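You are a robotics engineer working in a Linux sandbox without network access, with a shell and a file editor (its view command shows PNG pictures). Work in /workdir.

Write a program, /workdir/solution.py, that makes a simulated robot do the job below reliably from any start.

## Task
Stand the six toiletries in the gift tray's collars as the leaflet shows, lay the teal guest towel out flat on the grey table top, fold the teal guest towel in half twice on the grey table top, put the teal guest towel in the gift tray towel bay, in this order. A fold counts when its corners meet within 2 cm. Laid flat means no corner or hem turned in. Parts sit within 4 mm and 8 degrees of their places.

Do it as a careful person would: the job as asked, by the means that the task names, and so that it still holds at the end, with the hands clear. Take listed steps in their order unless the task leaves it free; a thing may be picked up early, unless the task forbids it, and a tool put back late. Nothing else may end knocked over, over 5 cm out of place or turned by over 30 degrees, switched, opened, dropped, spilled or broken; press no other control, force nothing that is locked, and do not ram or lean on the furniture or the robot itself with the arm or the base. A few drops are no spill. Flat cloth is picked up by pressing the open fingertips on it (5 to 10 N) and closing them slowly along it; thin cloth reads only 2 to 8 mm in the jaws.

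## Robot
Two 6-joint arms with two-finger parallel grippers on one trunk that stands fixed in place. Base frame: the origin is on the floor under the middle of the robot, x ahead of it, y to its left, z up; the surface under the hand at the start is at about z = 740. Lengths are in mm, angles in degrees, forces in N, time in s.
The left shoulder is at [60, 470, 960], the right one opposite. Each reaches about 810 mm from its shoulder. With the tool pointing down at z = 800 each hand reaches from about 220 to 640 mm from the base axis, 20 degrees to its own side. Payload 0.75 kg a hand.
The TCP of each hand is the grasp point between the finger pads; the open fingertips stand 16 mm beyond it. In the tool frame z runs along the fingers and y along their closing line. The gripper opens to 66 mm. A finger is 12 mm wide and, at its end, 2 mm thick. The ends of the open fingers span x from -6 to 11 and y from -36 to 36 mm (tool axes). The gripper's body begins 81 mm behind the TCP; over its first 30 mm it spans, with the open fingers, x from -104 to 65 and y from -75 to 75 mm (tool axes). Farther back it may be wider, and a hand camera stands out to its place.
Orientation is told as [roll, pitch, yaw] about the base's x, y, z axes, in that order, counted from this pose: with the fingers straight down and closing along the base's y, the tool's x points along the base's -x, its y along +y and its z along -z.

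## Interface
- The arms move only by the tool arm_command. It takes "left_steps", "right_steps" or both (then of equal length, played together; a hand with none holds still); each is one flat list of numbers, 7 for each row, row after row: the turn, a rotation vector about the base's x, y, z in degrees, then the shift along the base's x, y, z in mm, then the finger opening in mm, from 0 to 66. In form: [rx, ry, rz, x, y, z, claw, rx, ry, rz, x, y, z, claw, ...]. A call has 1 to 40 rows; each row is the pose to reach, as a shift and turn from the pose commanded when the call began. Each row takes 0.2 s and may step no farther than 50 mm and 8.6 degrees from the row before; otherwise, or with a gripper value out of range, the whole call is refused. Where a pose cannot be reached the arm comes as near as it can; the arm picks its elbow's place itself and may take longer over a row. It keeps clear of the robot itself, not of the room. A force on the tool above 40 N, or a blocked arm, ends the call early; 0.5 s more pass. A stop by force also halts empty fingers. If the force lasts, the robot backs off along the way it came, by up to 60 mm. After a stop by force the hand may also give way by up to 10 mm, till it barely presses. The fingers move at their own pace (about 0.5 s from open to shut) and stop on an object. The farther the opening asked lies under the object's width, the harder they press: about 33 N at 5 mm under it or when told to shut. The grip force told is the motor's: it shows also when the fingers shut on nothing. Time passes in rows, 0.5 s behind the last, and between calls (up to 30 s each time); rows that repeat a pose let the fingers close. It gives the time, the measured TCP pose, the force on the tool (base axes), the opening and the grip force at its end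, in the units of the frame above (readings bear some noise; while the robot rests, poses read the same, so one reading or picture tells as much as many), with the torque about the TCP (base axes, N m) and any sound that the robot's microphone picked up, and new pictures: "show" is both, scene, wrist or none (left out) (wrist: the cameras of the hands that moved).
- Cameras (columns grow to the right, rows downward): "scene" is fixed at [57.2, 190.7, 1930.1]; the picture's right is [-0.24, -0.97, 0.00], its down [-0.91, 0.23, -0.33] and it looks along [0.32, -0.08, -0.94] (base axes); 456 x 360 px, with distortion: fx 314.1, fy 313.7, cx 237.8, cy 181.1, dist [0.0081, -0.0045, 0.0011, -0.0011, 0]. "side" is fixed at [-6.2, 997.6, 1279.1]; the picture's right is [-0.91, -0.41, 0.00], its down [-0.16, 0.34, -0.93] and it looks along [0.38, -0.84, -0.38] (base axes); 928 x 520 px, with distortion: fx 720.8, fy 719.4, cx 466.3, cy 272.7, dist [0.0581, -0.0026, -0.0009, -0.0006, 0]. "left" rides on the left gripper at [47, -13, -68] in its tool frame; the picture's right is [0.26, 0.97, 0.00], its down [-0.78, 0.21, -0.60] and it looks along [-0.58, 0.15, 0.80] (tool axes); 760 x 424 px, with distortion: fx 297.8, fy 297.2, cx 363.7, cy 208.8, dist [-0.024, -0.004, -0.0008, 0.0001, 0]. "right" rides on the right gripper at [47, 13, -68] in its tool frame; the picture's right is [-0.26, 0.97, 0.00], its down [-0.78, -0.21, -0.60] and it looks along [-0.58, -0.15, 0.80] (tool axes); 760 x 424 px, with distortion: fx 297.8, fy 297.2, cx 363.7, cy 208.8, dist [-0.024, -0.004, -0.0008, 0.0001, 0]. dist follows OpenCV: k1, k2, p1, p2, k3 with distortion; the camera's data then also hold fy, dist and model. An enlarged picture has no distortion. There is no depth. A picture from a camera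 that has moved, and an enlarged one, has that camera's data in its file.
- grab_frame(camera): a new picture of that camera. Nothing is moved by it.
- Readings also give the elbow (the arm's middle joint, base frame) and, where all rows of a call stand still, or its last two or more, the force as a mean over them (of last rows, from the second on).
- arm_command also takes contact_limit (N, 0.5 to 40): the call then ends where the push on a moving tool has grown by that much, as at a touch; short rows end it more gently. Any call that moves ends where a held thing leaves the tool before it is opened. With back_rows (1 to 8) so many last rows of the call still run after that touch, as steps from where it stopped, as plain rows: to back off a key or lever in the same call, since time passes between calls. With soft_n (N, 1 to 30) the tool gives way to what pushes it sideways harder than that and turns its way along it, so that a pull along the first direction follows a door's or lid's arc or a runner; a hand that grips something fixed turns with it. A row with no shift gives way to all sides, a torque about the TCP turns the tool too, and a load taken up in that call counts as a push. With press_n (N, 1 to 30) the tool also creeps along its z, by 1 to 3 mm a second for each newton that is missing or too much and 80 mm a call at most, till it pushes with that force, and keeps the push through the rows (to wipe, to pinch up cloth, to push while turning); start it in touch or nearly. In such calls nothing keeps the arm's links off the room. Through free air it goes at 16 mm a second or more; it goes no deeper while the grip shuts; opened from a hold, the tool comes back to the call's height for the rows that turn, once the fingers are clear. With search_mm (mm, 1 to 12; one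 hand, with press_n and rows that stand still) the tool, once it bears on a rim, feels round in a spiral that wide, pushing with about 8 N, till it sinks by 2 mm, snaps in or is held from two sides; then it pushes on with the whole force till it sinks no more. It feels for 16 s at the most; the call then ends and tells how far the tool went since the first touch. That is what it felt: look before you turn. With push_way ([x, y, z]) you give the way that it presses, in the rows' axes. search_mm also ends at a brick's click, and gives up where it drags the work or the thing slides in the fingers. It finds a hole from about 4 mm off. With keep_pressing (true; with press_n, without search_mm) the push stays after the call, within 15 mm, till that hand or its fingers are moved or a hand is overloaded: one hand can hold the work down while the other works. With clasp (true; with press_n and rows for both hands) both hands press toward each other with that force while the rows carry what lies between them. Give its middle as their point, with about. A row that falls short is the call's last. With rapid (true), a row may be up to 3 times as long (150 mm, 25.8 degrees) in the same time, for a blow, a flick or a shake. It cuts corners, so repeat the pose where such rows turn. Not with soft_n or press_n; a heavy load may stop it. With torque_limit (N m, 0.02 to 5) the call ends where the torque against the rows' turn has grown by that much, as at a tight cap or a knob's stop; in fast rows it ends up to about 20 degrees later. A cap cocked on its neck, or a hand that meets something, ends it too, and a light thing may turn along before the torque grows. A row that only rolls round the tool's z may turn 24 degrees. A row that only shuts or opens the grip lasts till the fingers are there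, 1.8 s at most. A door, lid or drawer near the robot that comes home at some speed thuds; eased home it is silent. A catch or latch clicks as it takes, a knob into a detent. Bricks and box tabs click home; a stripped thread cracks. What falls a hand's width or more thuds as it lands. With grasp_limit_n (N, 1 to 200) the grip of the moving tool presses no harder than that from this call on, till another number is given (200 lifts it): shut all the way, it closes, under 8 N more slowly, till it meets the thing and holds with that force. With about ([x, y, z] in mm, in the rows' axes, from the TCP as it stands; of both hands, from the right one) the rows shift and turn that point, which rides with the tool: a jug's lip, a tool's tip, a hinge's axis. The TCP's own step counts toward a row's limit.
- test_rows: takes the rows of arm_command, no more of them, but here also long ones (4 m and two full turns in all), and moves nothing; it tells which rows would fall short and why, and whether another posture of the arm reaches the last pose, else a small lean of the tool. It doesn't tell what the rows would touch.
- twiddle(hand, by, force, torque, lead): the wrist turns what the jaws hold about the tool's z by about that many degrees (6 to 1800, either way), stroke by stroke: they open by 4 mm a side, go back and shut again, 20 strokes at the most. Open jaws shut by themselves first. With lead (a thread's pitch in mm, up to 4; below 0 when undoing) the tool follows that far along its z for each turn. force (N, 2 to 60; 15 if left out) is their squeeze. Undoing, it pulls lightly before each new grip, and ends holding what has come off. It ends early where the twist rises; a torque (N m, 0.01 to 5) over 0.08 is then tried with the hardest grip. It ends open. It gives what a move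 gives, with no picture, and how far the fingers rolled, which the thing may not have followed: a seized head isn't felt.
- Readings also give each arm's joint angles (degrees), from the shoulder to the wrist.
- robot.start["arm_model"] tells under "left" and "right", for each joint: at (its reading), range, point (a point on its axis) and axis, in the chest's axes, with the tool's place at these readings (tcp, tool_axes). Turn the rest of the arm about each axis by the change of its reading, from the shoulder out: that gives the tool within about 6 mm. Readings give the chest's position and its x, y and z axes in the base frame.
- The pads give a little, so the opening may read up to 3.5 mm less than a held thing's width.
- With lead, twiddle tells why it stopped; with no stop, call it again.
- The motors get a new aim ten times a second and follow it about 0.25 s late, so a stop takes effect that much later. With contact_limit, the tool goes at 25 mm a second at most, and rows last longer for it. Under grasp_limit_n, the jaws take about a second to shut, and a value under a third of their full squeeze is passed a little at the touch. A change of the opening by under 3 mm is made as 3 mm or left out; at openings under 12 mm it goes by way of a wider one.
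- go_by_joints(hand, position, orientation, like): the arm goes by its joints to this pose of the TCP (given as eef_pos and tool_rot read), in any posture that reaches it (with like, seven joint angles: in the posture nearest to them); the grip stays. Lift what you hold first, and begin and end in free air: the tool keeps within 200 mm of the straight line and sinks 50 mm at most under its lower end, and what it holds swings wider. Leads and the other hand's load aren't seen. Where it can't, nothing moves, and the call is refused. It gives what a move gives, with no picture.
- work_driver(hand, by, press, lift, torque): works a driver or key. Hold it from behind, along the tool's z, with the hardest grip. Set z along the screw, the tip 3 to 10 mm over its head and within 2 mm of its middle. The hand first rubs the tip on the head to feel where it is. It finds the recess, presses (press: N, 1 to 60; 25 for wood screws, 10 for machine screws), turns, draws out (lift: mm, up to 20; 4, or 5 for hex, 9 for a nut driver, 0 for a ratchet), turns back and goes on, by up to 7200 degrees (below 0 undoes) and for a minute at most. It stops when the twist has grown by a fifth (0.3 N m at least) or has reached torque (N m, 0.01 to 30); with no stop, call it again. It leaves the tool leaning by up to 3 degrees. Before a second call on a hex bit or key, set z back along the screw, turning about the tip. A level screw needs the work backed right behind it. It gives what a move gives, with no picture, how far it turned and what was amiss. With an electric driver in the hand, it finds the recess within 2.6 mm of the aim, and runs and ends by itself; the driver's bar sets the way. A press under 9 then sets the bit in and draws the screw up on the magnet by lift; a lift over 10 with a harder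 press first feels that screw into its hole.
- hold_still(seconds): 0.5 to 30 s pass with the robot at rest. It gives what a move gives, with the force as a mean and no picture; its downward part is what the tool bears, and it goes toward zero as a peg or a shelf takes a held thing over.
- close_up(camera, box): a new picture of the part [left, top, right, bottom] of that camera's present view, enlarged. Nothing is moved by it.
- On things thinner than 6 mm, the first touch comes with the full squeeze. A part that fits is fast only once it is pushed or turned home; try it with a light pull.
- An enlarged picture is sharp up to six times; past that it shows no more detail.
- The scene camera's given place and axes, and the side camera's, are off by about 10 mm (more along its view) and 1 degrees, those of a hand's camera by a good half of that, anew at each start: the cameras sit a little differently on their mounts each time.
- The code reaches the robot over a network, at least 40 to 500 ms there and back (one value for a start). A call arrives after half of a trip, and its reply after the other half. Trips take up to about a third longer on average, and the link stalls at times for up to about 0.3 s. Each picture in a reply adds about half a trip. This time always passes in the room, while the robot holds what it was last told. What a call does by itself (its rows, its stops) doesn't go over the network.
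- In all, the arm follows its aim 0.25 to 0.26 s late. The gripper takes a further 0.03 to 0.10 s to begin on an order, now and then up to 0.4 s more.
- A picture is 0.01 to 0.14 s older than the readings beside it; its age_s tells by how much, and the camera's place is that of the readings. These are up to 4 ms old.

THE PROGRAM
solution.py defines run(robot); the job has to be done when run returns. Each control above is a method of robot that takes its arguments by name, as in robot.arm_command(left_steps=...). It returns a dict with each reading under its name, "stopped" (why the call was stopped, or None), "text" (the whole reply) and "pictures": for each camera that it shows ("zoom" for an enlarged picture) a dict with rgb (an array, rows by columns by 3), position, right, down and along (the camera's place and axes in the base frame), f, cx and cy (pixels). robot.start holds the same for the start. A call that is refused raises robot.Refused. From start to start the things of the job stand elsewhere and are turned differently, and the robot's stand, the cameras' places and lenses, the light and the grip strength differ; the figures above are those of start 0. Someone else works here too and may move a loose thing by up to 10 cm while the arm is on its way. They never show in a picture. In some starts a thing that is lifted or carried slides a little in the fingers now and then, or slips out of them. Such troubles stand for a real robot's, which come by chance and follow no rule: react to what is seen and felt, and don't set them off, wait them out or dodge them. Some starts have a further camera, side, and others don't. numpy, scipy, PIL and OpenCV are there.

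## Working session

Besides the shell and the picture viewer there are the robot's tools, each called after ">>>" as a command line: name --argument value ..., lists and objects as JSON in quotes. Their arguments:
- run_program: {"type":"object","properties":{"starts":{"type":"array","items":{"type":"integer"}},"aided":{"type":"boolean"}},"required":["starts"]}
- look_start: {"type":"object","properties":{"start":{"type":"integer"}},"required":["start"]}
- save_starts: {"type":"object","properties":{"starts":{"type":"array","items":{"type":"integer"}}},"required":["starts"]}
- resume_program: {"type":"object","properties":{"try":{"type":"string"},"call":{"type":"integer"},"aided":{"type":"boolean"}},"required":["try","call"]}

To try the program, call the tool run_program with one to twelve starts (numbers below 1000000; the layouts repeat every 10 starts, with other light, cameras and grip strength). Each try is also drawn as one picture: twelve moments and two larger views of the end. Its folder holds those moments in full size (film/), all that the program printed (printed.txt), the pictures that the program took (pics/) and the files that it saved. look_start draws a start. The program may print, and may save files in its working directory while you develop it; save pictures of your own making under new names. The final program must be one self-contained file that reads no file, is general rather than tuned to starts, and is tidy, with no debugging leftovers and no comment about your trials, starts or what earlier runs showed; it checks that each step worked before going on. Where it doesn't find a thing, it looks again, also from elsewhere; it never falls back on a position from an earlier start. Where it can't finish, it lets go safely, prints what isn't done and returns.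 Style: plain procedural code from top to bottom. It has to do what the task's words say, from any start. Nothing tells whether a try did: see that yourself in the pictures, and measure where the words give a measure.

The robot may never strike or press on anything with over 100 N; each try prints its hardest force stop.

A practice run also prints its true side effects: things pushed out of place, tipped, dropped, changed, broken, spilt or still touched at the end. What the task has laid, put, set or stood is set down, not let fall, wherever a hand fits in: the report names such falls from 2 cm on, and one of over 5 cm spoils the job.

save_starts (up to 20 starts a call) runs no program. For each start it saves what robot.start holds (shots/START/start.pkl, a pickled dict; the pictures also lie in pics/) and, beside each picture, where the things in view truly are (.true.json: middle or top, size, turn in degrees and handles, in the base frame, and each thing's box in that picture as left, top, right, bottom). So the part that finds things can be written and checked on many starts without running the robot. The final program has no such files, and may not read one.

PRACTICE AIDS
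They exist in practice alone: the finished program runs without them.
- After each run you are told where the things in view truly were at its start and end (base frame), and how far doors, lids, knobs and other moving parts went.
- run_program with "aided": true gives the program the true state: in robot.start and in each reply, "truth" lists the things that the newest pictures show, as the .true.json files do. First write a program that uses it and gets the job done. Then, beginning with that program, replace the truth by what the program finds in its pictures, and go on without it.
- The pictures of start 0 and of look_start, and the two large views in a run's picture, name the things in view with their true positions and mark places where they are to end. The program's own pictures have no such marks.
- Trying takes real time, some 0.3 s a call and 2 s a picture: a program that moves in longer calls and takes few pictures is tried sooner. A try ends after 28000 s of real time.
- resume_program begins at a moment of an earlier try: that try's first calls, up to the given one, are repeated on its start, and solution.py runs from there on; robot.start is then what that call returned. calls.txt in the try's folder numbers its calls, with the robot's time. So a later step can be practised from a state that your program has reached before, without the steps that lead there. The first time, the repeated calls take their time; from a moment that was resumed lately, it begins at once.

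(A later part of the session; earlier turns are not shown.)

>>> run_program --starts '[10,11,12,13,14,15,16,17,18,29,22,24]' --aided true

```text
start 10: the program ran to its end; ended at 1635 s after 948 calls; force stops 0; side effects: none; picture: runs/052_start10/film.png
truly, at the start (base frame, mm): small shower gel bottle middle [404.0, 226.0, 783.0], turned 6.0 degrees; small bath foam bottle middle [337.0, 403.0, 783.0], turned -108.0 degrees; rose soap carton middle [345.0, 283.0, 775.0], turned -160.0 degrees; body butter jar middle [664.0, 196.0, 760.0], turned 5.0 degrees; lip balm stick middle [549.0, 191.0, 773.0], turned -90.0 degrees; bath oil vial middle [565.0, 141.0, 772.0], turned -149.0 degrees; teal guest towel middle [350.0, -66.0, 762.0], its own corners [[333.0, 12.0, 743.0], [299.0, -98.0, 747.0], [292.0, -217.0, 749.0], [383.0, 17.0, 746.0]], 25% lying open; grey table top top [528.0, -100.0, 740.0], turned 90.0 degrees; gift tray towel bay top [328.0, -410.0, 746.0], turned 90.0 degrees; gift tray middle [363.0, -410.0, 755.0], turned -90.0 degrees; gift set leaflet middle [665.0, -139.0, 873.0], turned -96.0 degrees; folded orange t-shirt middle [369.0, 1030.0, 791.0], turned -90.0 degrees; folded orange t-shirt middle [370.0, 1025.0, 771.0], turned -89.0 degrees; folded orange t-shirt middle [368.0, 1032.0, 750.0], turned -91.0 degrees
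truly, at the end (base frame, mm): small shower gel bottle middle [465.0, -301.0, 789.0], turned -24.0 degrees; small bath foam bottle middle [464.0, -340.0, 789.0], turned -139.0 degrees; rose soap carton middle [464.0, -393.0, 781.0], turned 90.0 degrees; body butter jar middle [462.0, -452.0, 766.0], turned -24.0 degrees; lip balm stick middle [463.0, -496.0, 779.0], turned -167.0 degrees; bath oil vial middle [463.0, -528.0, 778.0], turned 136.0 degrees; teal guest towel middle [439.0, 108.0, 750.0], its own corners [[507.0, -91.0, 752.0], [284.0, 83.0, 750.0], [494.0, 298.0, 743.0], [407.0, 46.0, 779.0]], 46% lying open; grey table top top [528.0, -100.0, 740.0], turned 90.0 degrees; gift tray towel bay top [327.0, -410.0, 746.0], turned 89.0 degrees; gift set leaflet middle [665.0, -139.0, 873.0], turned -96.0 degrees; bath bead box middle [798.0, 500.0, 777.0], turned -97.0 degrees; gift tray middle [362.0, -410.0, 755.0], turned -91.0 degrees

start 11: the program ran to its end; ended at 1652 s after 931 calls; force stops 1, the hardest at 40 N; side effects: none; picture: runs/052_start11/film.png
truly, at the start (base frame, mm): small shower gel bottle middle [383.0, 390.0, 783.0], turned 75.0 degrees; small bath foam bottle middle [301.0, 250.0, 783.0], turned -65.0 degrees; rose soap carton middle [551.0, 297.0, 775.0], turned 161.0 degrees; body butter jar middle [328.0, 551.0, 760.0], turned -42.0 degrees; lip balm stick middle [395.0, 243.0, 773.0], turned -49.0 degrees; bath oil vial middle [421.0, 338.0, 772.0], turned -77.0 degrees; teal guest towel middle [494.0, 59.0, 763.0], its own corners [[453.0, 135.0, 743.0], [442.0, 30.0, 743.0], [499.0, -85.0, 743.0], [501.0, 133.0, 751.0]], 22% lying open; grey table top top [578.0, 50.0, 740.0], turned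 90.0 degrees; gift tray towel bay top [378.0, -260.0, 746.0], turned 90.0 degrees; gift tray middle [413.0, -260.0, 755.0], turned -90.0 degrees; gift set leaflet middle [715.0, -3.0, 873.0], turned -100.0 degrees
truly, at the end (base frame, mm): small shower gel bottle middle [515.0, -148.0, 789.0], turned 121.0 degrees; small bath foam bottle middle [515.0, -188.0, 789.0], turned 10.0 degrees; rose soap carton middle [516.0, -242.0, 781.0], turned 90.0 degrees; body butter jar middle [515.0, -301.0, 766.0], turned -133.0 degrees; lip balm stick middle [516.0, -344.0, 779.0], turned -47.0 degrees; bath oil vial middle [515.0, -375.0, 778.0], turned -62.0 degrees; teal guest towel middle [452.0, 150.0, 749.0], its own corners [[380.0, 130.0, 743.0], [530.0, -68.0, 746.0], [384.0, 189.0, 755.0], [535.0, 367.0, 765.0]], 50% lying open; grey table top top [578.0, 50.0, 740.0], turned 90.0 degrees; gift tray towel bay top [378.0, -260.0, 746.0], turned 90.0 degrees; gift set leaflet middle [715.0, -3.0, 873.0], turned -100.0 degrees; gift tray middle [413.0, -260.0, 755.0], turned -90.0 degrees

start 12: the program ran to its end; ended at 1816 s after 1013 calls; force stops 0; side effects: guest towel is still touched; picture: runs/052_start12/film.png
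truly, at the start (base frame, mm): small shower gel bottle middle [459.0, 267.0, 783.0], turned -23.0 degrees; small bath foam bottle middle [376.0, 422.0, 783.0], turned -178.0 degrees; rose soap carton middle [388.0, 276.0, 775.0], turned 26.0 degrees; body butter jar middle [587.0, 319.0, 760.0], turned -4.0 degrees; lip balm stick middle [432.0, 26.0, 773.0], turned 161.0 degrees; bath oil vial middle [316.0, 249.0, 772.0], turned -89.0 degrees; teal guest towel middle [466.0, -22.0, 765.0], its own corners [[398.0, 113.0, 743.0], [397.0, -35.0, 744.0], [368.0, -99.0, 743.0], [525.0, 55.0, 766.0]], 25% lying open; grey table top top [528.0, -100.0, 740.0], turned 90.0 degrees; gift tray towel bay top [328.0, -410.0, 746.0], turned 90.0 degrees; gift tray middle [363.0, -410.0, 755.0], turned -90.0 degrees; gift set leaflet middle [743.0, -200.0, 873.0], turned -93.0 degrees
truly, at the end (base frame, mm): small shower gel bottle middle [468.0, -300.0, 789.0], turned -22.0 degrees; small bath foam bottle middle [467.0, -338.0, 789.0], turned 154.0 degrees; rose soap carton middle [468.0, -391.0, 781.0], turned -90.0 degrees; body butter jar middle [468.0, -453.0, 766.0], turned -3.0 degrees; lip balm stick middle [468.0, -495.0, 779.0], turned -169.0 degrees; bath oil vial middle [467.0, -526.0, 778.0], turned -150.0 degrees; teal guest towel middle [287.0, 158.0, 758.0], its own corners [[185.0, 219.0, 743.0], [170.0, -31.0, 754.0], [226.0, 242.0, 804.0], [460.0, 286.0, 745.0]], 46% lying open; grey table top top [528.0, -100.0, 740.0], turned 90.0 degrees; gift tray towel bay top [331.0, -411.0, 746.0], turned 90.0 degrees; gift tray middle [366.0, -411.0, 755.0], turned -90.0 degrees

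start 13: the program ran to its end; ended at 1621 s after 958 calls; force stops 0; side effects: none; picture: runs/052_start13/film.png
truly, at the start (base frame, mm): small shower gel bottle middle [376.0, 194.0, 783.0], turned -1.0 degrees; small bath foam bottle middle [289.0, 106.0, 783.0], turned 83.0 degrees; rose soap carton middle [463.0, 451.0, 775.0], turned -19.0 degrees; body butter jar middle [371.0, 474.0, 760.0], turned -73.0 degrees; lip balm stick middle [327.0, 321.0, 773.0], turned -27.0 degrees; bath oil vial middle [456.0, 303.0, 772.0], turned -76.0 degrees; teal guest towel middle [413.0, 78.0, 764.0], its own corners [[409.0, 170.0, 743.0], [353.0, 70.0, 743.0], [336.0, -48.0, 745.0], [441.0, 131.0, 785.0]], 23% lying open; grey table top top [528.0, 0.0, 740.0], turned 90.0 degrees; gift tray towel bay top [328.0, -310.0, 746.0], turned 90.0 degrees; gift tray middle [363.0, -310.0, 755.0], turned -90.0 degrees
truly, at the end (base frame, mm): small shower gel bottle middle [467.0, -198.0, 789.0], turned 60.0 degrees; small bath foam bottle middle [467.0, -237.0, 789.0], turned 99.0 degrees; rose soap carton middle [466.0, -292.0, 781.0], turned -90.0 degrees; body butter jar middle [467.0, -351.0, 766.0], turned -103.0 degrees; lip balm stick middle [467.0, -394.0, 779.0], turned -27.0 degrees; bath oil vial middle [467.0, -425.0, 778.0], turned -46.0 degrees; teal guest towel middle [366.0, 103.0, 743.0], its own corners [[221.0, 282.0, 743.0], [515.0, 279.0, 744.0], [515.0, -74.0, 743.0], [226.0, -77.0, 743.0]], 100% lying open; grey table top top [528.0, 0.0, 740.0], turned 90.0 degrees; gift tray towel bay top [329.0, -310.0, 746.0], turned 90.0 degrees; gift set leaflet middle [766.0, -139.0, 873.0], turned -87.0 degrees; gift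 tray middle [364.0, -310.0, 755.0], turned -90.0 degrees

start 14: the program ran to its end; ended at 731 s after 420 calls; force stops 0; side effects: none; picture: runs/052_start14/film.png
truly, at the start (base frame, mm): small shower gel bottle middle [235.0, 135.0, 783.0], turned 0.0 degrees; small bath foam bottle middle [358.0, 194.0, 783.0], turned -62.0 degrees; rose soap carton middle [485.0, 323.0, 775.0], turned -39.0 degrees; body butter jar middle [384.0, 310.0, 760.0], turned 85.0 degrees; lip balm stick middle [307.0, 203.0, 773.0], turned -31.0 degrees; bath oil vial middle [424.0, 175.0, 772.0], turned 145.0 degrees; teal guest towel middle [437.0, -62.0, 763.0], its own corners [[453.0, 15.0, 743.0], [384.0, -62.0, 743.0], [355.0, -191.0, 746.0], [492.0, 0.0, 776.0]], 23% lying open; grey table top top [528.0, -100.0, 740.0], turned 90.0 degrees; gift tray towel bay top [328.0, -410.0, 746.0], turned 90.0 degrees; gift tray middle [363.0, -410.0, 755.0], turned -90.0 degrees; gift set leaflet middle [630.0, -200.0, 873.0], turned -92.0 degrees
truly, at the end (base frame, mm): small shower gel bottle middle [466.0, -298.0, 789.0], turned -30.0 degrees; small bath foam bottle middle [464.0, -338.0, 789.0], turned -77.0 degrees; rose soap carton middle [464.0, -392.0, 781.0], turned -91.0 degrees; body butter jar middle [465.0, -452.0, 766.0], turned 84.0 degrees; lip balm stick middle [463.0, -494.0, 779.0], turned -33.0 degrees; bath oil vial middle [407.0, 152.0, 751.0], turned 144.0 degrees; teal guest towel middle [437.0, -62.0, 763.0], its own corners [[453.0, 15.0, 743.0], [384.0, -62.0, 743.0], [355.0, -191.0, 746.0], [492.0, 0.0, 776.0]], 23% lying open; grey table top top [528.0, -100.0, 740.0], turned 90.0 degrees; gift tray towel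 bay top [328.0, -409.0, 746.0], turned 90.0 degrees; gift set leaflet middle [630.0, -200.0, 873.0], turned -92.0 degrees
failed

start 15: the program did not end by itself; ended at 452 s after 292 calls; force stops 0; side effects: gift balm is still touched; picture: runs/052_start15/film.png
truly, at the start (base frame, mm): small shower gel bottle middle [331.0, 206.0, 783.0], turned -180.0 degrees; small bath foam bottle middle [604.0, 280.0, 783.0], turned 174.0 degrees; rose soap carton middle [248.0, 127.0, 775.0], turned -129.0 degrees; body butter jar middle [405.0, 505.0, 760.0], turned 37.0 degrees; lip balm stick middle [470.0, 314.0, 773.0], turned -5.0 degrees; bath oil vial middle [388.0, 397.0, 772.0], turned -114.0 degrees; teal guest towel middle [426.0, 37.0, 763.0], its own corners [[430.0, 118.0, 743.0], [364.0, 31.0, 743.0], [350.0, -80.0, 743.0], [460.0, 94.0, 767.0]], 24% lying open; grey table top top [528.0, 0.0, 740.0], turned 90.0 degrees; gift tray towel bay top [328.0, -310.0, 746.0], turned 90.0 degrees; gift tray middle [363.0, -310.0, 755.0], turned -90.0 degrees; gift set leaflet middle [632.0, -94.0, 873.0], turned -86.0 degrees
truly, at the end (base frame, mm): small shower gel bottle middle [465.0, -197.0, 789.0], turned -166.0 degrees; small bath foam bottle middle [466.0, -237.0, 789.0], turned 158.0 degrees; rose soap carton middle [467.0, -289.0, 781.0], turned -90.0 degrees; body butter jar middle [465.0, -349.0, 766.0], turned 8.0 degrees; lip balm stick middle [483.0, -418.0, 831.0], turned -49.0 degrees; bath oil vial middle [388.0, 397.0, 772.0], turned -114.0 degrees; teal guest towel middle [426.0, 37.0, 763.0], its own corners [[430.0, 118.0, 743.0], [364.0, 31.0, 743.0], [350.0, -80.0, 743.0], [460.0, 94.0, 767.0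]], 24% lying open; grey table top top [528.0, 0.0, 740.0], turned 90.0 degrees; gift tray towel bay top [329.0, -309.0, 746.0], turned 90.0 degrees; gift tray middle [364.0, -309.0, 755.0], turned -90.0 degrees; gift set leaflet middle [632.0, -94.0, 873.0], turned -86.0 degrees; bath bead box middle [808.0, -600.0, 777.0], turned -86.0 degrees

start 16: the program ran to its end; ended at 1834 s after 1005 calls; force stops 0; side effects: none; picture: runs/052_start16/film.png
truly, at the start (base frame, mm): small shower gel bottle middle [350.0, 229.0, 783.0], turned -61.0 degrees; small bath foam bottle middle [420.0, 474.0, 783.0], turned -27.0 degrees; rose soap carton middle [550.0, 140.0, 775.0], turned -123.0 degrees; body butter jar middle [353.0, 147.0, 760.0], turned 10.0 degrees; lip balm stick middle [657.0, 324.0, 773.0], turned -133.0 degrees; bath oil vial middle [437.0, 264.0, 772.0], turned 11.0 degrees; teal guest towel middle [467.0, 2.0, 763.0], its own corners [[428.0, 80.0, 743.0], [416.0, -29.0, 743.0], [480.0, -146.0, 744.0], [485.0, 84.0, 751.0]], 22% lying open; grey table top top [628.0, 0.0, 740.0], turned 90.0 degrees; gift tray towel bay top [428.0, -310.0, 746.0], turned 90.0 degrees; gift tray middle [463.0, -310.0, 755.0], turned -90.0 degrees
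truly, at the end (base frame, mm): small shower gel bottle middle [567.0, -196.0, 789.0], turned -46.0 degrees; small bath foam bottle middle [567.0, -235.0, 789.0], turned -58.0 degrees; rose soap carton middle [568.0, -289.0, 781.0], turned -88.0 degrees; body butter jar middle [569.0, -349.0, 766.0], turned 40.0 degrees; lip balm stick middle [569.0, -392.0, 779.0], turned -149.0 degrees; bath oil vial middle [569.0, -423.0, 778.0], turned 11.0 degrees; teal guest towel middle [497.0, 122.0, 748.0], its own corners [[568.0, 347.0, 755.0], [429.0, 175.0, 743.0], [574.0, -105.0, 755.0], [437.0, 94.0, 743.0]], 51% lying open; grey table top top [628.0, 0.0, 740.0], turned 90.0 degrees; gift tray towel bay top [431.0, -309.0, 746.0], turned 90.0 degrees; gift set leaflet middle [795.0, -25.0, 873.0], turned -89.0 degrees; gift tray middle [466.0, -308.0, 755.0], turned -90.0 degrees

start 17: the program ran to its end; ended at 1693 s after 949 calls; force stops 0; side effects: none; picture: runs/052_start17/film.png
truly, at the start (base frame, mm): small shower gel bottle middle [601.0, 364.0, 783.0], turned 160.0 degrees; small bath foam bottle middle [347.0, 56.0, 783.0], turned -140.0 degrees; rose soap carton middle [392.0, 288.0, 775.0], turned -168.0 degrees; body butter jar middle [484.0, 290.0, 760.0], turned -180.0 degrees; lip balm stick middle [403.0, 89.0, 773.0], turned -122.0 degrees; bath oil vial middle [569.0, 123.0, 772.0], turned -107.0 degrees; teal guest towel middle [491.0, 12.0, 763.0], its own corners [[491.0, 92.0, 743.0], [435.0, 4.0, 743.0], [422.0, -125.0, 748.0], [542.0, 89.0, 748.0]], 23% lying open; grey table top top [578.0, -50.0, 740.0], turned 90.0 degrees; gift tray towel bay top [378.0, -360.0, 746.0], turned 90.0 degrees;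 gift tray middle [413.0, -360.0, 755.0], turned -90.0 degrees
truly, at the end (base frame, mm): small shower gel bottle middle [517.0, -248.0, 789.0], turned 174.0 degrees; small bath foam bottle middle [517.0, -287.0, 789.0], turned -110.0 degrees; rose soap carton middle [517.0, -340.0, 781.0], turned 91.0 degrees; body butter jar middle [518.0, -401.0, 766.0], turned -149.0 degrees; lip balm stick middle [518.0, -444.0, 779.0], turned -92.0 degrees; bath oil vial middle [517.0, -475.0, 778.0], turned -106.0 degrees; teal guest towel middle [299.0, 13.0, 752.0], its own corners [[218.0, -64.0, 754.0], [225.0, -70.0, 751.0], [242.0, -70.0, 748.0], [224.0, -68.0, 743.0]], 28% lying open; grey table top top [578.0, -50.0, 740.0], turned 90.0 degrees; gift tray towel bay top [380.0, -360.0, 746.0], turned 90.0 degrees; gift tray middle [415.0, -360.0, 755.0], turned -90.0 degrees

start 18: the program ran to its end; ended at 1603 s after 936 calls; force stops 0; side effects: none; picture: runs/052_start18/film.png
truly, at the start (base frame, mm): small shower gel bottle middle [365.0, 186.0, 783.0], turned 171.0 degrees; small bath foam bottle middle [486.0, 189.0, 783.0], turned 138.0 degrees; rose soap carton middle [456.0, 260.0, 775.0], turned -11.0 degrees; body butter jar middle [483.0, 16.0, 760.0], turned 115.0 degrees; lip balm stick middle [462.0, 317.0, 773.0], turned 52.0 degrees; bath oil vial middle [294.0, 125.0, 772.0], turned 94.0 degrees; teal guest towel middle [362.0, -147.0, 764.0], its own corners [[359.0, -67.0, 743.0], [306.0, -154.0, 743.0], [308.0, -286.0, 743.0], [415.0, -75.0, 753.0]], 23% lying open; grey table top top [528.0, -150.0, 740.0], turned 90.0 degrees; gift tray towel bay top [328.0, -460.0, 746.0], turned 90.0 degrees;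 gift tray middle [363.0, -460.0, 755.0], turned -90.0 degrees; gift set leaflet middle [708.0, -93.0, 873.0], turned -81.0 degrees
truly, at the end (base frame, mm): small shower gel bottle middle [467.0, -348.0, 789.0], turned -172.0 degrees; small bath foam bottle middle [468.0, -387.0, 789.0], turned 168.0 degrees; rose soap carton middle [468.0, -441.0, 781.0], turned -89.0 degrees; body butter jar middle [469.0, -501.0, 766.0], turned 160.0 degrees; lip balm stick middle [469.0, -544.0, 779.0], turned 8.0 degrees; bath oil vial middle [469.0, -576.0, 778.0], turned 124.0 degrees; teal guest towel middle [415.0, 102.0, 747.0], its own corners [[255.0, 66.0, 743.0], [483.0, -121.0, 747.0], [288.0, 138.0, 750.0], [490.0, 325.0, 753.0]], 55% lying open; grey table top top [528.0, -150.0, 740.0], turned 90.0 degrees; gift tray towel bay top [331.0, -460.0, 746.0], turned 90.0 degrees; gift set leaflet middle [708.0, -93.0, 873.0], turned -81.0 degrees; bath bead box middle [798.0, 450.0, 777.0], turned -97.0 degrees; gift tray middle [366.0, -460.0, 755.0], turned -90.0 degrees

start 29: the program ran to its end; ended at 1324 s after 797 calls; force stops 0; side effects: none; picture: runs/052_start29/film.png
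truly, at the start (base frame, mm): small shower gel bottle middle [323.0, 174.0, 783.0], turned -100.0 degrees; small bath foam bottle middle [418.0, 210.0, 783.0], turned 65.0 degrees; rose soap carton middle [560.0, 125.0, 775.0], turned 84.0 degrees; body butter jar middle [418.0, 56.0, 760.0], turned 114.0 degrees; lip balm stick middle [387.0, -16.0, 773.0], turned 167.0 degrees; bath oil vial middle [488.0, 65.0, 772.0], turned 117.0 degrees; teal guest towel middle [510.0, -163.0, 763.0], its own corners [[491.0, -81.0, 743.0], [454.0, -178.0, 743.0], [457.0, -306.0, 749.0], [539.0, -93.0, 750.0]], 23% lying open; grey table top top [578.0, -150.0, 740.0], turned 90.0 degrees; gift tray towel bay top [378.0, -460.0, 746.0], turned 90.0 degrees; gift tray middle [413.0, -460.0, 755.0], turned -90.0 degrees
truly, at the end (base frame, mm): small shower gel bottle middle [512.0, -348.0, 789.0], turned -83.0 degrees; small bath foam bottle middle [511.0, -387.0, 789.0], turned 35.0 degrees; rose soap carton middle [512.0, -440.0, 781.0], turned 90.0 degrees; body butter jar middle [513.0, -500.0, 766.0], turned 174.0 degrees; lip balm stick middle [513.0, -544.0, 779.0], turned -163.0 degrees; bath oil vial middle [513.0, -575.0, 778.0], turned 161.0 degrees; teal guest towel middle [374.0, -468.0, 762.0], its own corners [[297.0, -519.0, 760.0], [312.0, -534.0, 772.0], [319.0, -563.0, 767.0], [286.0, -544.0, 767.0]], 26% lying open; grey table top top [578.0, -150.0, 740.0], turned 90.0 degrees; gift tray towel bay top [376.0, -460.0, 746.0], turned 90.0 degrees; gift tray middle [411.0, -460.0, 755.0], turned -90.0 degrees

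start 22: the program ran to its end; ended at 1676 s after 951 calls; force stops 0; side effects: none; picture: runs/052_start22/film.png
truly, at the start (base frame, mm): small shower gel bottle middle [459.0, 267.0, 783.0], turned -23.0 degrees; small bath foam bottle middle [376.0, 422.0, 783.0], turned -178.0 degrees; rose soap carton middle [388.0, 277.0, 775.0], turned 26.0 degrees; body butter jar middle [587.0, 319.0, 760.0], turned -4.0 degrees; lip balm stick middle [432.0, 26.0, 773.0], turned 161.0 degrees; bath oil vial middle [316.0, 249.0, 772.0], turned -89.0 degrees; teal guest towel middle [466.0, -22.0, 765.0], its own corners [[398.0, 113.0, 743.0], [397.0, -35.0, 744.0], [368.0, -99.0, 743.0], [525.0, 56.0, 766.0]], 25% lying open; grey table top top [528.0, -100.0, 740.0], turned 90.0 degrees; gift tray towel bay top [328.0, -410.0, 746.0], turned 90.0 degrees; gift tray middle [363.0, -410.0, 755.0], turned -90.0 degrees
truly, at the end (base frame, mm): small shower gel bottle middle [464.0, -298.0, 789.0], turned -23.0 degrees; small bath foam bottle middle [463.0, -338.0, 789.0], turned 154.0 degrees; rose soap carton middle [463.0, -392.0, 781.0], turned -91.0 degrees; body butter jar middle [463.0, -451.0, 766.0], turned -19.0 degrees; lip balm stick middle [463.0, -495.0, 779.0], turned -168.0 degrees; bath oil vial middle [462.0, -526.0, 778.0], turned -14.0 degrees; teal guest towel middle [327.0, -425.0, 766.0], its own corners [[261.0, -497.0, 770.0], [237.0, -487.0, 753.0], [271.0, -498.0, 756.0], [267.0, -498.0, 768.0]], 23% lying open; grey table top top [528.0, -100.0, 740.0], turned 90.0 degrees; gift tray towel bay top [327.0, -409.0, 746.0], turned 90.0 degrees; gift tray middle [362.0, -410.0, 755.0], turned -90.0 degrees

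start 24: the program ran to its end; ended at 1773 s after 1106 calls; force stops 0; side effects: none; picture: runs/052_start24/film.png
truly, at the start (base frame, mm): small shower gel bottle middle [235.0, 135.0, 783.0], turned 0.0 degrees; small bath foam bottle middle [358.0, 194.0, 783.0], turned -62.0 degrees; rose soap carton middle [485.0, 322.0, 775.0], turned -39.0 degrees; body butter jar middle [384.0, 310.0, 760.0], turned 85.0 degrees; lip balm stick middle [307.0, 203.0, 773.0], turned -31.0 degrees; bath oil vial middle [424.0, 175.0, 772.0], turned 145.0 degrees; teal guest towel middle [437.0, -62.0, 763.0], its own corners [[453.0, 15.0, 743.0], [384.0, -62.0, 743.0], [354.0, -191.0, 746.0], [492.0, 0.0, 776.0]], 23% lying open; grey table top top [528.0, -100.0, 740.0], turned 90.0 degrees; gift tray towel bay top [328.0, -410.0, 746.0], turned 90.0 degrees; gift set leaflet middle [630.0, -201.0, 873.0], turned -92.0 degrees; gift tray middle [363.0, -410.0, 755.0], turned -90.0 degrees
truly, at the end (base frame, mm): small shower gel bottle middle [468.0, -296.0, 789.0], turned -29.0 degrees; small bath foam bottle middle [469.0, -337.0, 789.0], turned -77.0 degrees; rose soap carton middle [468.0, -390.0, 781.0], turned 91.0 degrees; body butter jar middle [468.0, -449.0, 766.0], turned 84.0 degrees; lip balm stick middle [469.0, -492.0, 779.0], turned -17.0 degrees; bath oil vial middle [469.0, -525.0, 778.0], turned 144.0 degrees; teal guest towel middle [275.0, 108.0, 746.0], its own corners [[226.0, -77.0, 743.0], [220.0, -74.0, 754.0], [189.0, 277.0, 749.0], [186.0, 279.0, 743.0]], 51% lying open; grey table top top [528.0, -100.0, 740.0], turned 90.0 degrees; gift tray towel bay top [331.0, -409.0, 746.0], turned 90.0 degrees;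 gift tray middle [366.0, -409.0, 755.0], turned -90.0 degrees; gift set leaflet middle [630.0, -201.0, 873.0], turned -92.0 degrees
```

```bash
cd /workdir; for d in runs/052_start*; do echo "== $d $(grep COLLAR $d/log.txt | cut -c1-50,170-200) | $(grep -B1 -m1 '===== flatten' $d/log.txt | head -1) $(grep -m1 -A3 '===== flatten' $d/log.txt | grep -m1 -o '^#[0-9]* t=[0-9]* real=[0-9]*') last: $(grep -o '^#[0-9]* t=[0-9]* real=[0-9]*' $d/log.txt | tail -1)"; grep "RES" $d/log.txt | sed 's/np.int64//g' | cut -c1-200; done; tail -5 runs/052_start15/log.txt | cut -c1-200; cat runs/052_start15/printed.txt; tail -14 runs/052_start14/log.txt | cut -c1-200
```

```text
== runs/052_start10 COLLAR {'shower gel': 'shower gel', 'bath foam': ' | PLACE (np.float64(100.0), np.float64(230.0)) #333 t=474 real=720 last: #948 t=1635 real=3968
RES0 232 1446 1.0 [[216, 267, 743], [221, -81, 744], [513, -77, 744], [512, 279, 744]]
RES1 [ 4. -4.  0.] [-18.   0.] [-6.  4.]
RES1N [-17.   2.] [-6.  2.] [351, 145, 337, 150]
RES2 37.0 [-6.  3.] [ 14. -20.] [30. -5.]
RES2N 35.0 [-4.  4.] [  6. -25.] [ 24. -17.]
RES3 none
RES3 {'bite': (50), 'height': (22), 'askew': (-20)} 20 35.0 [-4.  4.] [  6. -25.] [ 24. -17.] -> 19.0 [-8. 16.] [-9. -3.] [-8. 13.] [ -1. -16.  23.] False
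== runs/052_start11 COLLAR {'shower gel': 'shower gel', 'bath foam': ' | PLACE (np.float64(145.0), np.float64(236.9045835560836)) #328 t=477 real=710 last: #931 t=1652 real=4043
RES0 77 494 0.99 [[237, 315, 745], [218, -32, 745], [508, -51, 743], [530, 304, 744]]
RES1 [10. -4.  0.] [13. -5.] [13.  3.]
RES1N [15. -3.] [12.  2.] [353, 144, 360, 148]
RES2 32.0 [11.  2.] [ 29. -13.] [8. 1.]
RES2N 31.0 [11.  3.] [ 28. -13.] [7. 1.]
RES3 {'bite': (42), 'height': (18), 'askew': (-35)} 0 31.0 [11.  3.] [ 28. -13.] [7. 1.] -> 56.0 [-30.  33.] [-16.  19.] [-42.  37.] [-13.9 -12.   24. ] False
== runs/052_start12 COLLAR {'shower gel': 'shower gel', 'bath foam': ' | PLACE (np.float64(100.0), np.float64(230.0)) #321 t=489 real=678 last: #1013 t=1816 real=4067
RES0 268 1505 1.0 [[225, 279, 743], [217, -80, 743], [510, -86, 747], [519, 268, 745]]
RES1 [ 4. -4.  0.] [20. -5.] [2. 7.]
RES1N [21.  2.] [3. 6.] None
RES0 171 874 1.0 [[224, 279, 743], [218, -79, 748], [508, -84, 749], [521, 271, 743]]
RES1 [10. -4.  0.] [14. -9.] [29. -5.]
RES1N [ 15. -11.] [ 27. -12.] None
== runs/052_start13 COLLAR {'shower gel': 'shower gel', 'bath foam': ' | PLACE (np.float64(100.0), np.float64(230.0)) #330 t=452 real=676 last: #958 t=1621 real=3950
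RES0 153 849 1.0 [[219, 281, 743], [225, -76, 743], [508, -77, 744], [516, 278, 743]]
RES0 5 10 0.98 [[233, 279, 743], [239, -79, 743], [520, -74, 750], [527, 271, 743]]
RES1 [ 4. -4.  0.] [6. 4.] [-10.  15.]
RES1N [4. 4.] [-11.  10.] None
== runs/052_start14 COLLAR {'shower gel': 'shower gel', 'bath foam': ' |   last: #419 t=731 real=1112
== runs/052_start15 COLLAR {'shower gel': 'shower gel', 'bath foam': ' |   last: #291 t=451 real=632
== runs/052_start16 COLLAR {'shower gel': 'shower gel', 'bath foam': ' | PLACE (np.float64(115.0), np.float64(292.3521562744756)) #302 t=472 real=663 last: #1005 t=1834 real=3945
RES0 123 751 0.99 [[281, 291, 743], [281, -61, 743], [574, -64, 743], [575, 294, 743]]
RES1 [ 4. -4.  0.] [12.  0.] [-1. 11.]
RES1N [11.  2.] [-2.  9.] [357, 144, 357, 148]
RES2 34.0 [-3.  8.] [15. -3.] [-10.  20.]
RES2N 34.0 [-4.  7.] [15.  0.] [-15.  17.]
RES3 {'bite': (50), 'height': (13), 'askew': (-20)} 0 34.0 [-4.  7.] [15.  0.] [-15.  17.] -> 34.0 [-7. 13.] [19.  5.] [-9. 25.] [-16.4  -9.   19. ] False
RES3 {'bite': (42), 'height': (13), 'askew': (-20)} 20 34.0 [-7. 13.] [19.  5.] [-9. 25.] -> 39.0 [-7. 20.] [16. 14.] [-7. 38.] [-10.4  -3.   19. ] False
RES3 {'bite': (50), 'height': (13), 'askew': (-20)} 20 39.0 [-7. 20.] [16. 14.] [-7. 38.] -> 43.0 [-1. 29.] [19. 22.] [ 1. 43.] [-9.4 -7.  20. ] False
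RES3 {'bite': (50), 'height': (18), 'askew': (-20)} 0 43.0 [-1. 29.] [19. 22.] [ 1. 43.] -> 271.0 [ 1. 21.] [24. 21.] [ 29. 269.] [-5.4 33.  18. ] False
RES0 157 729 1.0 [[282, 296, 744], [279, -62, 743], [575, -63, 745], [577, 293, 747]]
RES1 [ 4. -4.  0.] [199. -56.] [13. 22.]
== runs/052_start17 COLLAR {'shower gel': 'shower gel', 'bath foam': ' | PLACE (np.float64(100.0), np.float64(240.5933235969672)) #288 t=446 real=657 last: #948 t=1693 real=3926
RES0 243 1551 1.0 [[236, 279, 743], [230, -76, 743], [523, -86, 743], [533, 270, 745]]
RES1 [10. -4.  0.] [15. -6.] [7. 8.]
RES1N [16. -1.] [7. 8.] [359, 147, 356, 145]
RES2 26.0 [7. 8.] [15. -2.] [-6. 13.]
RES2N 27.0 [6. 9.] [17.  1.] [-8. 11.]
RES3 {'bite': (42), 'height': (13), 'askew': (-20)} 20 27.0 [6. 9.] [17.  1.] [-8. 11.] -> 28.0 [-4.  2.] [  5. -10.] [-17.   7.] [ -9.6 -13.   23. ] False
RES0 131 823 1.0 [[237, 272, 743], [231, -75, 743], [527, -82, 743], [528, 276, 745]]
RES1 [10. -4.  0.] [  1. -21.] [15.  1.]
RES1N [  1. -11.] [12. -6.] [361, 144, 354, 143]
RES2 24.0 [13. -6.] [-2. -3.] [-8.  5.]
RES2N 25.0 [18. -2.] [ 1. -2.] [-6.  4.]
== runs/052_start18 COLLAR {'shower gel': 'shower gel', 'bath foam': ' | PLACE (np.float64(100.0), np.float64(230.0)) #290 t=397 real=574 last: #936 t=1603 real=3997
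RES0 229 1506 0.99 [[226, 289, 743], [216, -58, 743], [511, -72, 743], [519, 280, 748]]
RES1 [10. -4.  0.] [15. -4.] [2. 0.]
RES1N [15.  0.] [2. 0.] [335, 138, 356, 142]
RES2 31.0 [1. 0.] [27. -8.] [ 5. 14.]
RES2N 34.0 [1. 0.] [28. -5.] [ 0. 14.]
RES3 {'bite': (50), 'height': (22), 'askew': (-20)} 0 34.0 [1. 0.] [28. -5.] [ 0. 14.] -> 41.0 [-10.   7.] [25.  9.] [-9. 32.] [-16. -11.  20.] False
RES3 {'bite': (50), 'height': (13), 'askew': (-20)} 0 41.0 [-10.   7.] [25.  9.] [-9. 32.] -> 42.0 [-9. 10.] [25. 13.] [-7. 40.] [-9. -6. 20.] False
== runs/052_start22 COLLAR {'shower gel': 'shower gel', 'bath foam': ' | PLACE (np.float64(100.0), np.float64(230.0)) #321 t=492 real=727 last: #951 t=1676 real=3757
RES0 143 916 0.99 [[236, 277, 743], [222, -81, 743], [508, -91, 745], [530, 261, 746]]
RES1 [10. -4.  0.] [18. -5.] [18.  1.]
RES1N [20. -5.] [19.  0.] None
RES0 188 1103 1.0 [[224, 264, 744], [224, -79, 743], [514, -85, 746], [521, 272, 743]]
RES1 [ 4. -4.  0.] [  2. -18.] [ 7. -1.]
RES1N [  1. -13.] [ 7. -1.] [356, 155, 355, 145]
RES2 8.0 [ 7. -2.] [5. 0.] [1. 4.]
RES2N 10.0 [ 7. -2.] [4. 1.] [-1.  4.]
RES3 {'bite': (50), 'height': (22), 'askew': (-35)} 0 10.0 [ 7. -2.] [4. 1.] [-1.  4.] -> 23.0 [-1.  2.] [-8.  4.] [-20.  12.] [-14. -19.  23.] False
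RES3 {'bite': (50), 'height': (13), 'askew': (-20)} 0 23.0 [-1.  2.] [-8.  4.] [-20.  12.] -> 33.0 [-5. -1.] [-10.   2.] [-27.  19.] [ -7. -44.  24.] False
RES3 {'bite': (42), 'height': (22), 'askew': (-20)} 0 33.0 [-5. -1.] [-10.   2.] [-27.  19.] -> 36.0 [-4.  0.] [-10.   1.] [-34.  11.] [ -4.  -17.5  25.6] True
== runs/052_start24 COLLAR {'shower gel': 'shower gel', 'bath foam': ' | PLACE (np.float64(100.0), np.float64(212.0)) #368 t=519 real=734 last: #1104 t=1772 real=4038
RES0 151 961 0.98 [[197, 249, 744], [198, -94, 743], [486, -96, 754], [492, 259, 743]]
RES1 [ 4. -4.  0.] [-17. -27.] [19.  2.]
RES1N [-17. -12.] [ 17. -11.] None
RES0 232 1113 1.0 [[205, 288, 743], [190, -69, 745], [484, -83, 743], [500, 272, 745]]
RES1 [10. -4.  0.] [13. -4.] [16.  1.]
RES1N [12. -5.] [18. -1.] None
RES0 116 591 1.0 [[189, 290, 743], [192, -52, 743], [490, -58, 746], [477, 298, 750]]
RES1 [10. -4.  0.] [ 4. -5.] [-5.  2.]
== runs/052_start29 COLLAR {'shower gel': 'shower gel', 'bath foam': ' | PLACE (np.float64(100.0), np.float64(241.80072707945283)) #348 t=524 real=796 last: #797 t=1324 real=2968
RES0 188 1152 1.0 [[233, 279, 747], [228, -78, 743], [521, -85, 747], [529, 270, 745]]
RES1 [10. -4.  0.] [ 5. -7.] [9. 4.]
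RES1N [ 7. -5.] [9. 1.] [356, 149, 356, 146]
RES2 16.0 [11.  2.] [7. 1.] [-1. 12.]
RES2N 16.0 [9. 4.] [6. 3.] [-5. 12.]
RES3 {'bite': (50), 'height': (18), 'askew': (-35)} 0 16.0 [9. 4.] [6. 3.] [-5. 12.] -> 18.0 [12. -5.] [10. -4.] [-1.  8.] [-18.8  -6.   18. ] False
RES3 {'bite': (50), 'height': (13), 'askew': (-35)} 0 18.0 [12. -5.] [10. -4.] [-1.  8.] -> 21.0 [18. -2.] [17.  3.] [ 8. 16.] [-22.8 -12.   19. ] False
RES3 {'bite': (50), 'height': (22), 'askew': (-35)} 20 21.0 [18. -2.] [17.  3.] [ 8. 16.] -> 34.0 [22. -7.] [21.  6.] [ 8. 24.] [-17.8  -2.   18. ] False
RES3 {'bite': (50), 'height': (22), 'askew': (-35)} 0 34.0 [22. -7.] [21.  6.] [ 8. 24.] -> 40.0 [ 24. -12.] [24.  6.] [14. 27.] [-3.8  4.  18. ] False
RES3 {'bite': (50), 'height': (22), 'askew': (-20)} 0 40.0 [ 24. -12.] [24.  6.] [14. 27.] -> 49.0 [ 33. -19.] [26. 10.] [11. 25.] [-2.6 -4.8 21.6] True
#288 t=445 real=622 set_claws<pick<pack r n=7 [301.9 -27.5 787.9] F=[-4.3 -9.   1.4] o=16.9 g=21.4    
#289 grab_frame right look<pick<pack
#290 t=446 real=625 move<pick<pack r n=2 [300.4 -29.8 818.4] F=[ 0.2 -1.3 -5.8] o=16.9 g=21.3    
#291 t=451 real=632 move<travel<carry r n=20 [ 489.2 -411.4  845.2] F=[1.8 1.1 4.1] o=16.7 g=21.5    
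#292 grab_frame right look<sight_collar<insert<pack
#416 grab_frame left look<overview<search_item<pack
#417 t=726 real=1107 move<travel<overview l n=5 [ 254.   329.8 1074.2] F=[ 5.2 -5.2  3.5] o=48.6 g=0.1    
#418 grab_frame left look<overview<pack
#419 t=731 real=1112 move<travel<approach r n=17 [380.6 109.2 806.5] F=[ -4.2 -11.7   4. ] o=48.6 g=0.0    
#420 close_up right look<examine<approach<pick<pack
Traceback (most recent call last):
  File "solution.py", line 2462, in run
    log('=====',n); pack(n)
                    ~~~~^^^
  File "solution.py", line 1581, in pack
    raise GiveUp("the %s could not be stood in its collar" % name)
<run_path>.GiveUp: the bath oil could not be stood in its collar

END 420
```

```bash
cd /workdir; ls; wc -l src/*.py; ls runs | tail -30
```

```text
__pycache__
an1.py
an2.py
cal0.py
counter
dev.py
exp
kin.py
lastpic.py
lg.sh
mk.py
mock.py
mont.py
pics
pv.py
runs
shots
solution.py
src
st.py
start0
sub.py
sv.py
sv2.py
sv3.py
t1.py
t10.py
t11.py
t12.py
t13.py
t14.py
t15.py
t16.py
t17.py
t18.py
t19.py
t2.py
t20.py
t21.py
t22.py
t23.py
t24.py
t25.py
t26.py
t27.py
t28.py
t29.py
t3.py
t30.py
t31.py
t32.py
t33.py
t34.py
t35.py
t36.py
t37.py
t38.py
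t39.py
t4.py
t40.py
t41.py
t42.py
t43.py
t44.py
t45.py
t46.py
t47.py
t48.py
t5.py
t6.py
t7.py
t8.py
t9.py
tl.sh
v
vis0.py
   268 src/a_motion.py
   268 src/b_vision.py
   116 src/c_tray.py
   245 src/d_things.py
   114 src/e_room.py
   147 src/f_survey.py
   423 src/g_items.py
   112 src/h_cloth.py
   239 src/i_hold.py
   175 src/j_flat.py
   112 src/k_fold.py
  2219 total
048_start4
048_start5
048_start6
048_start7
048_start8
048_start9
049_start0
050_start8
051_start0
051_start1
051_start2
051_start3
051_start4
051_start5
051_start6
051_start7
051_start8
051_start9
052_start10
052_start11
052_start12
052_start13
052_start14
052_start15
052_start16
052_start17
052_start18
052_start22
052_start24
052_start29
```

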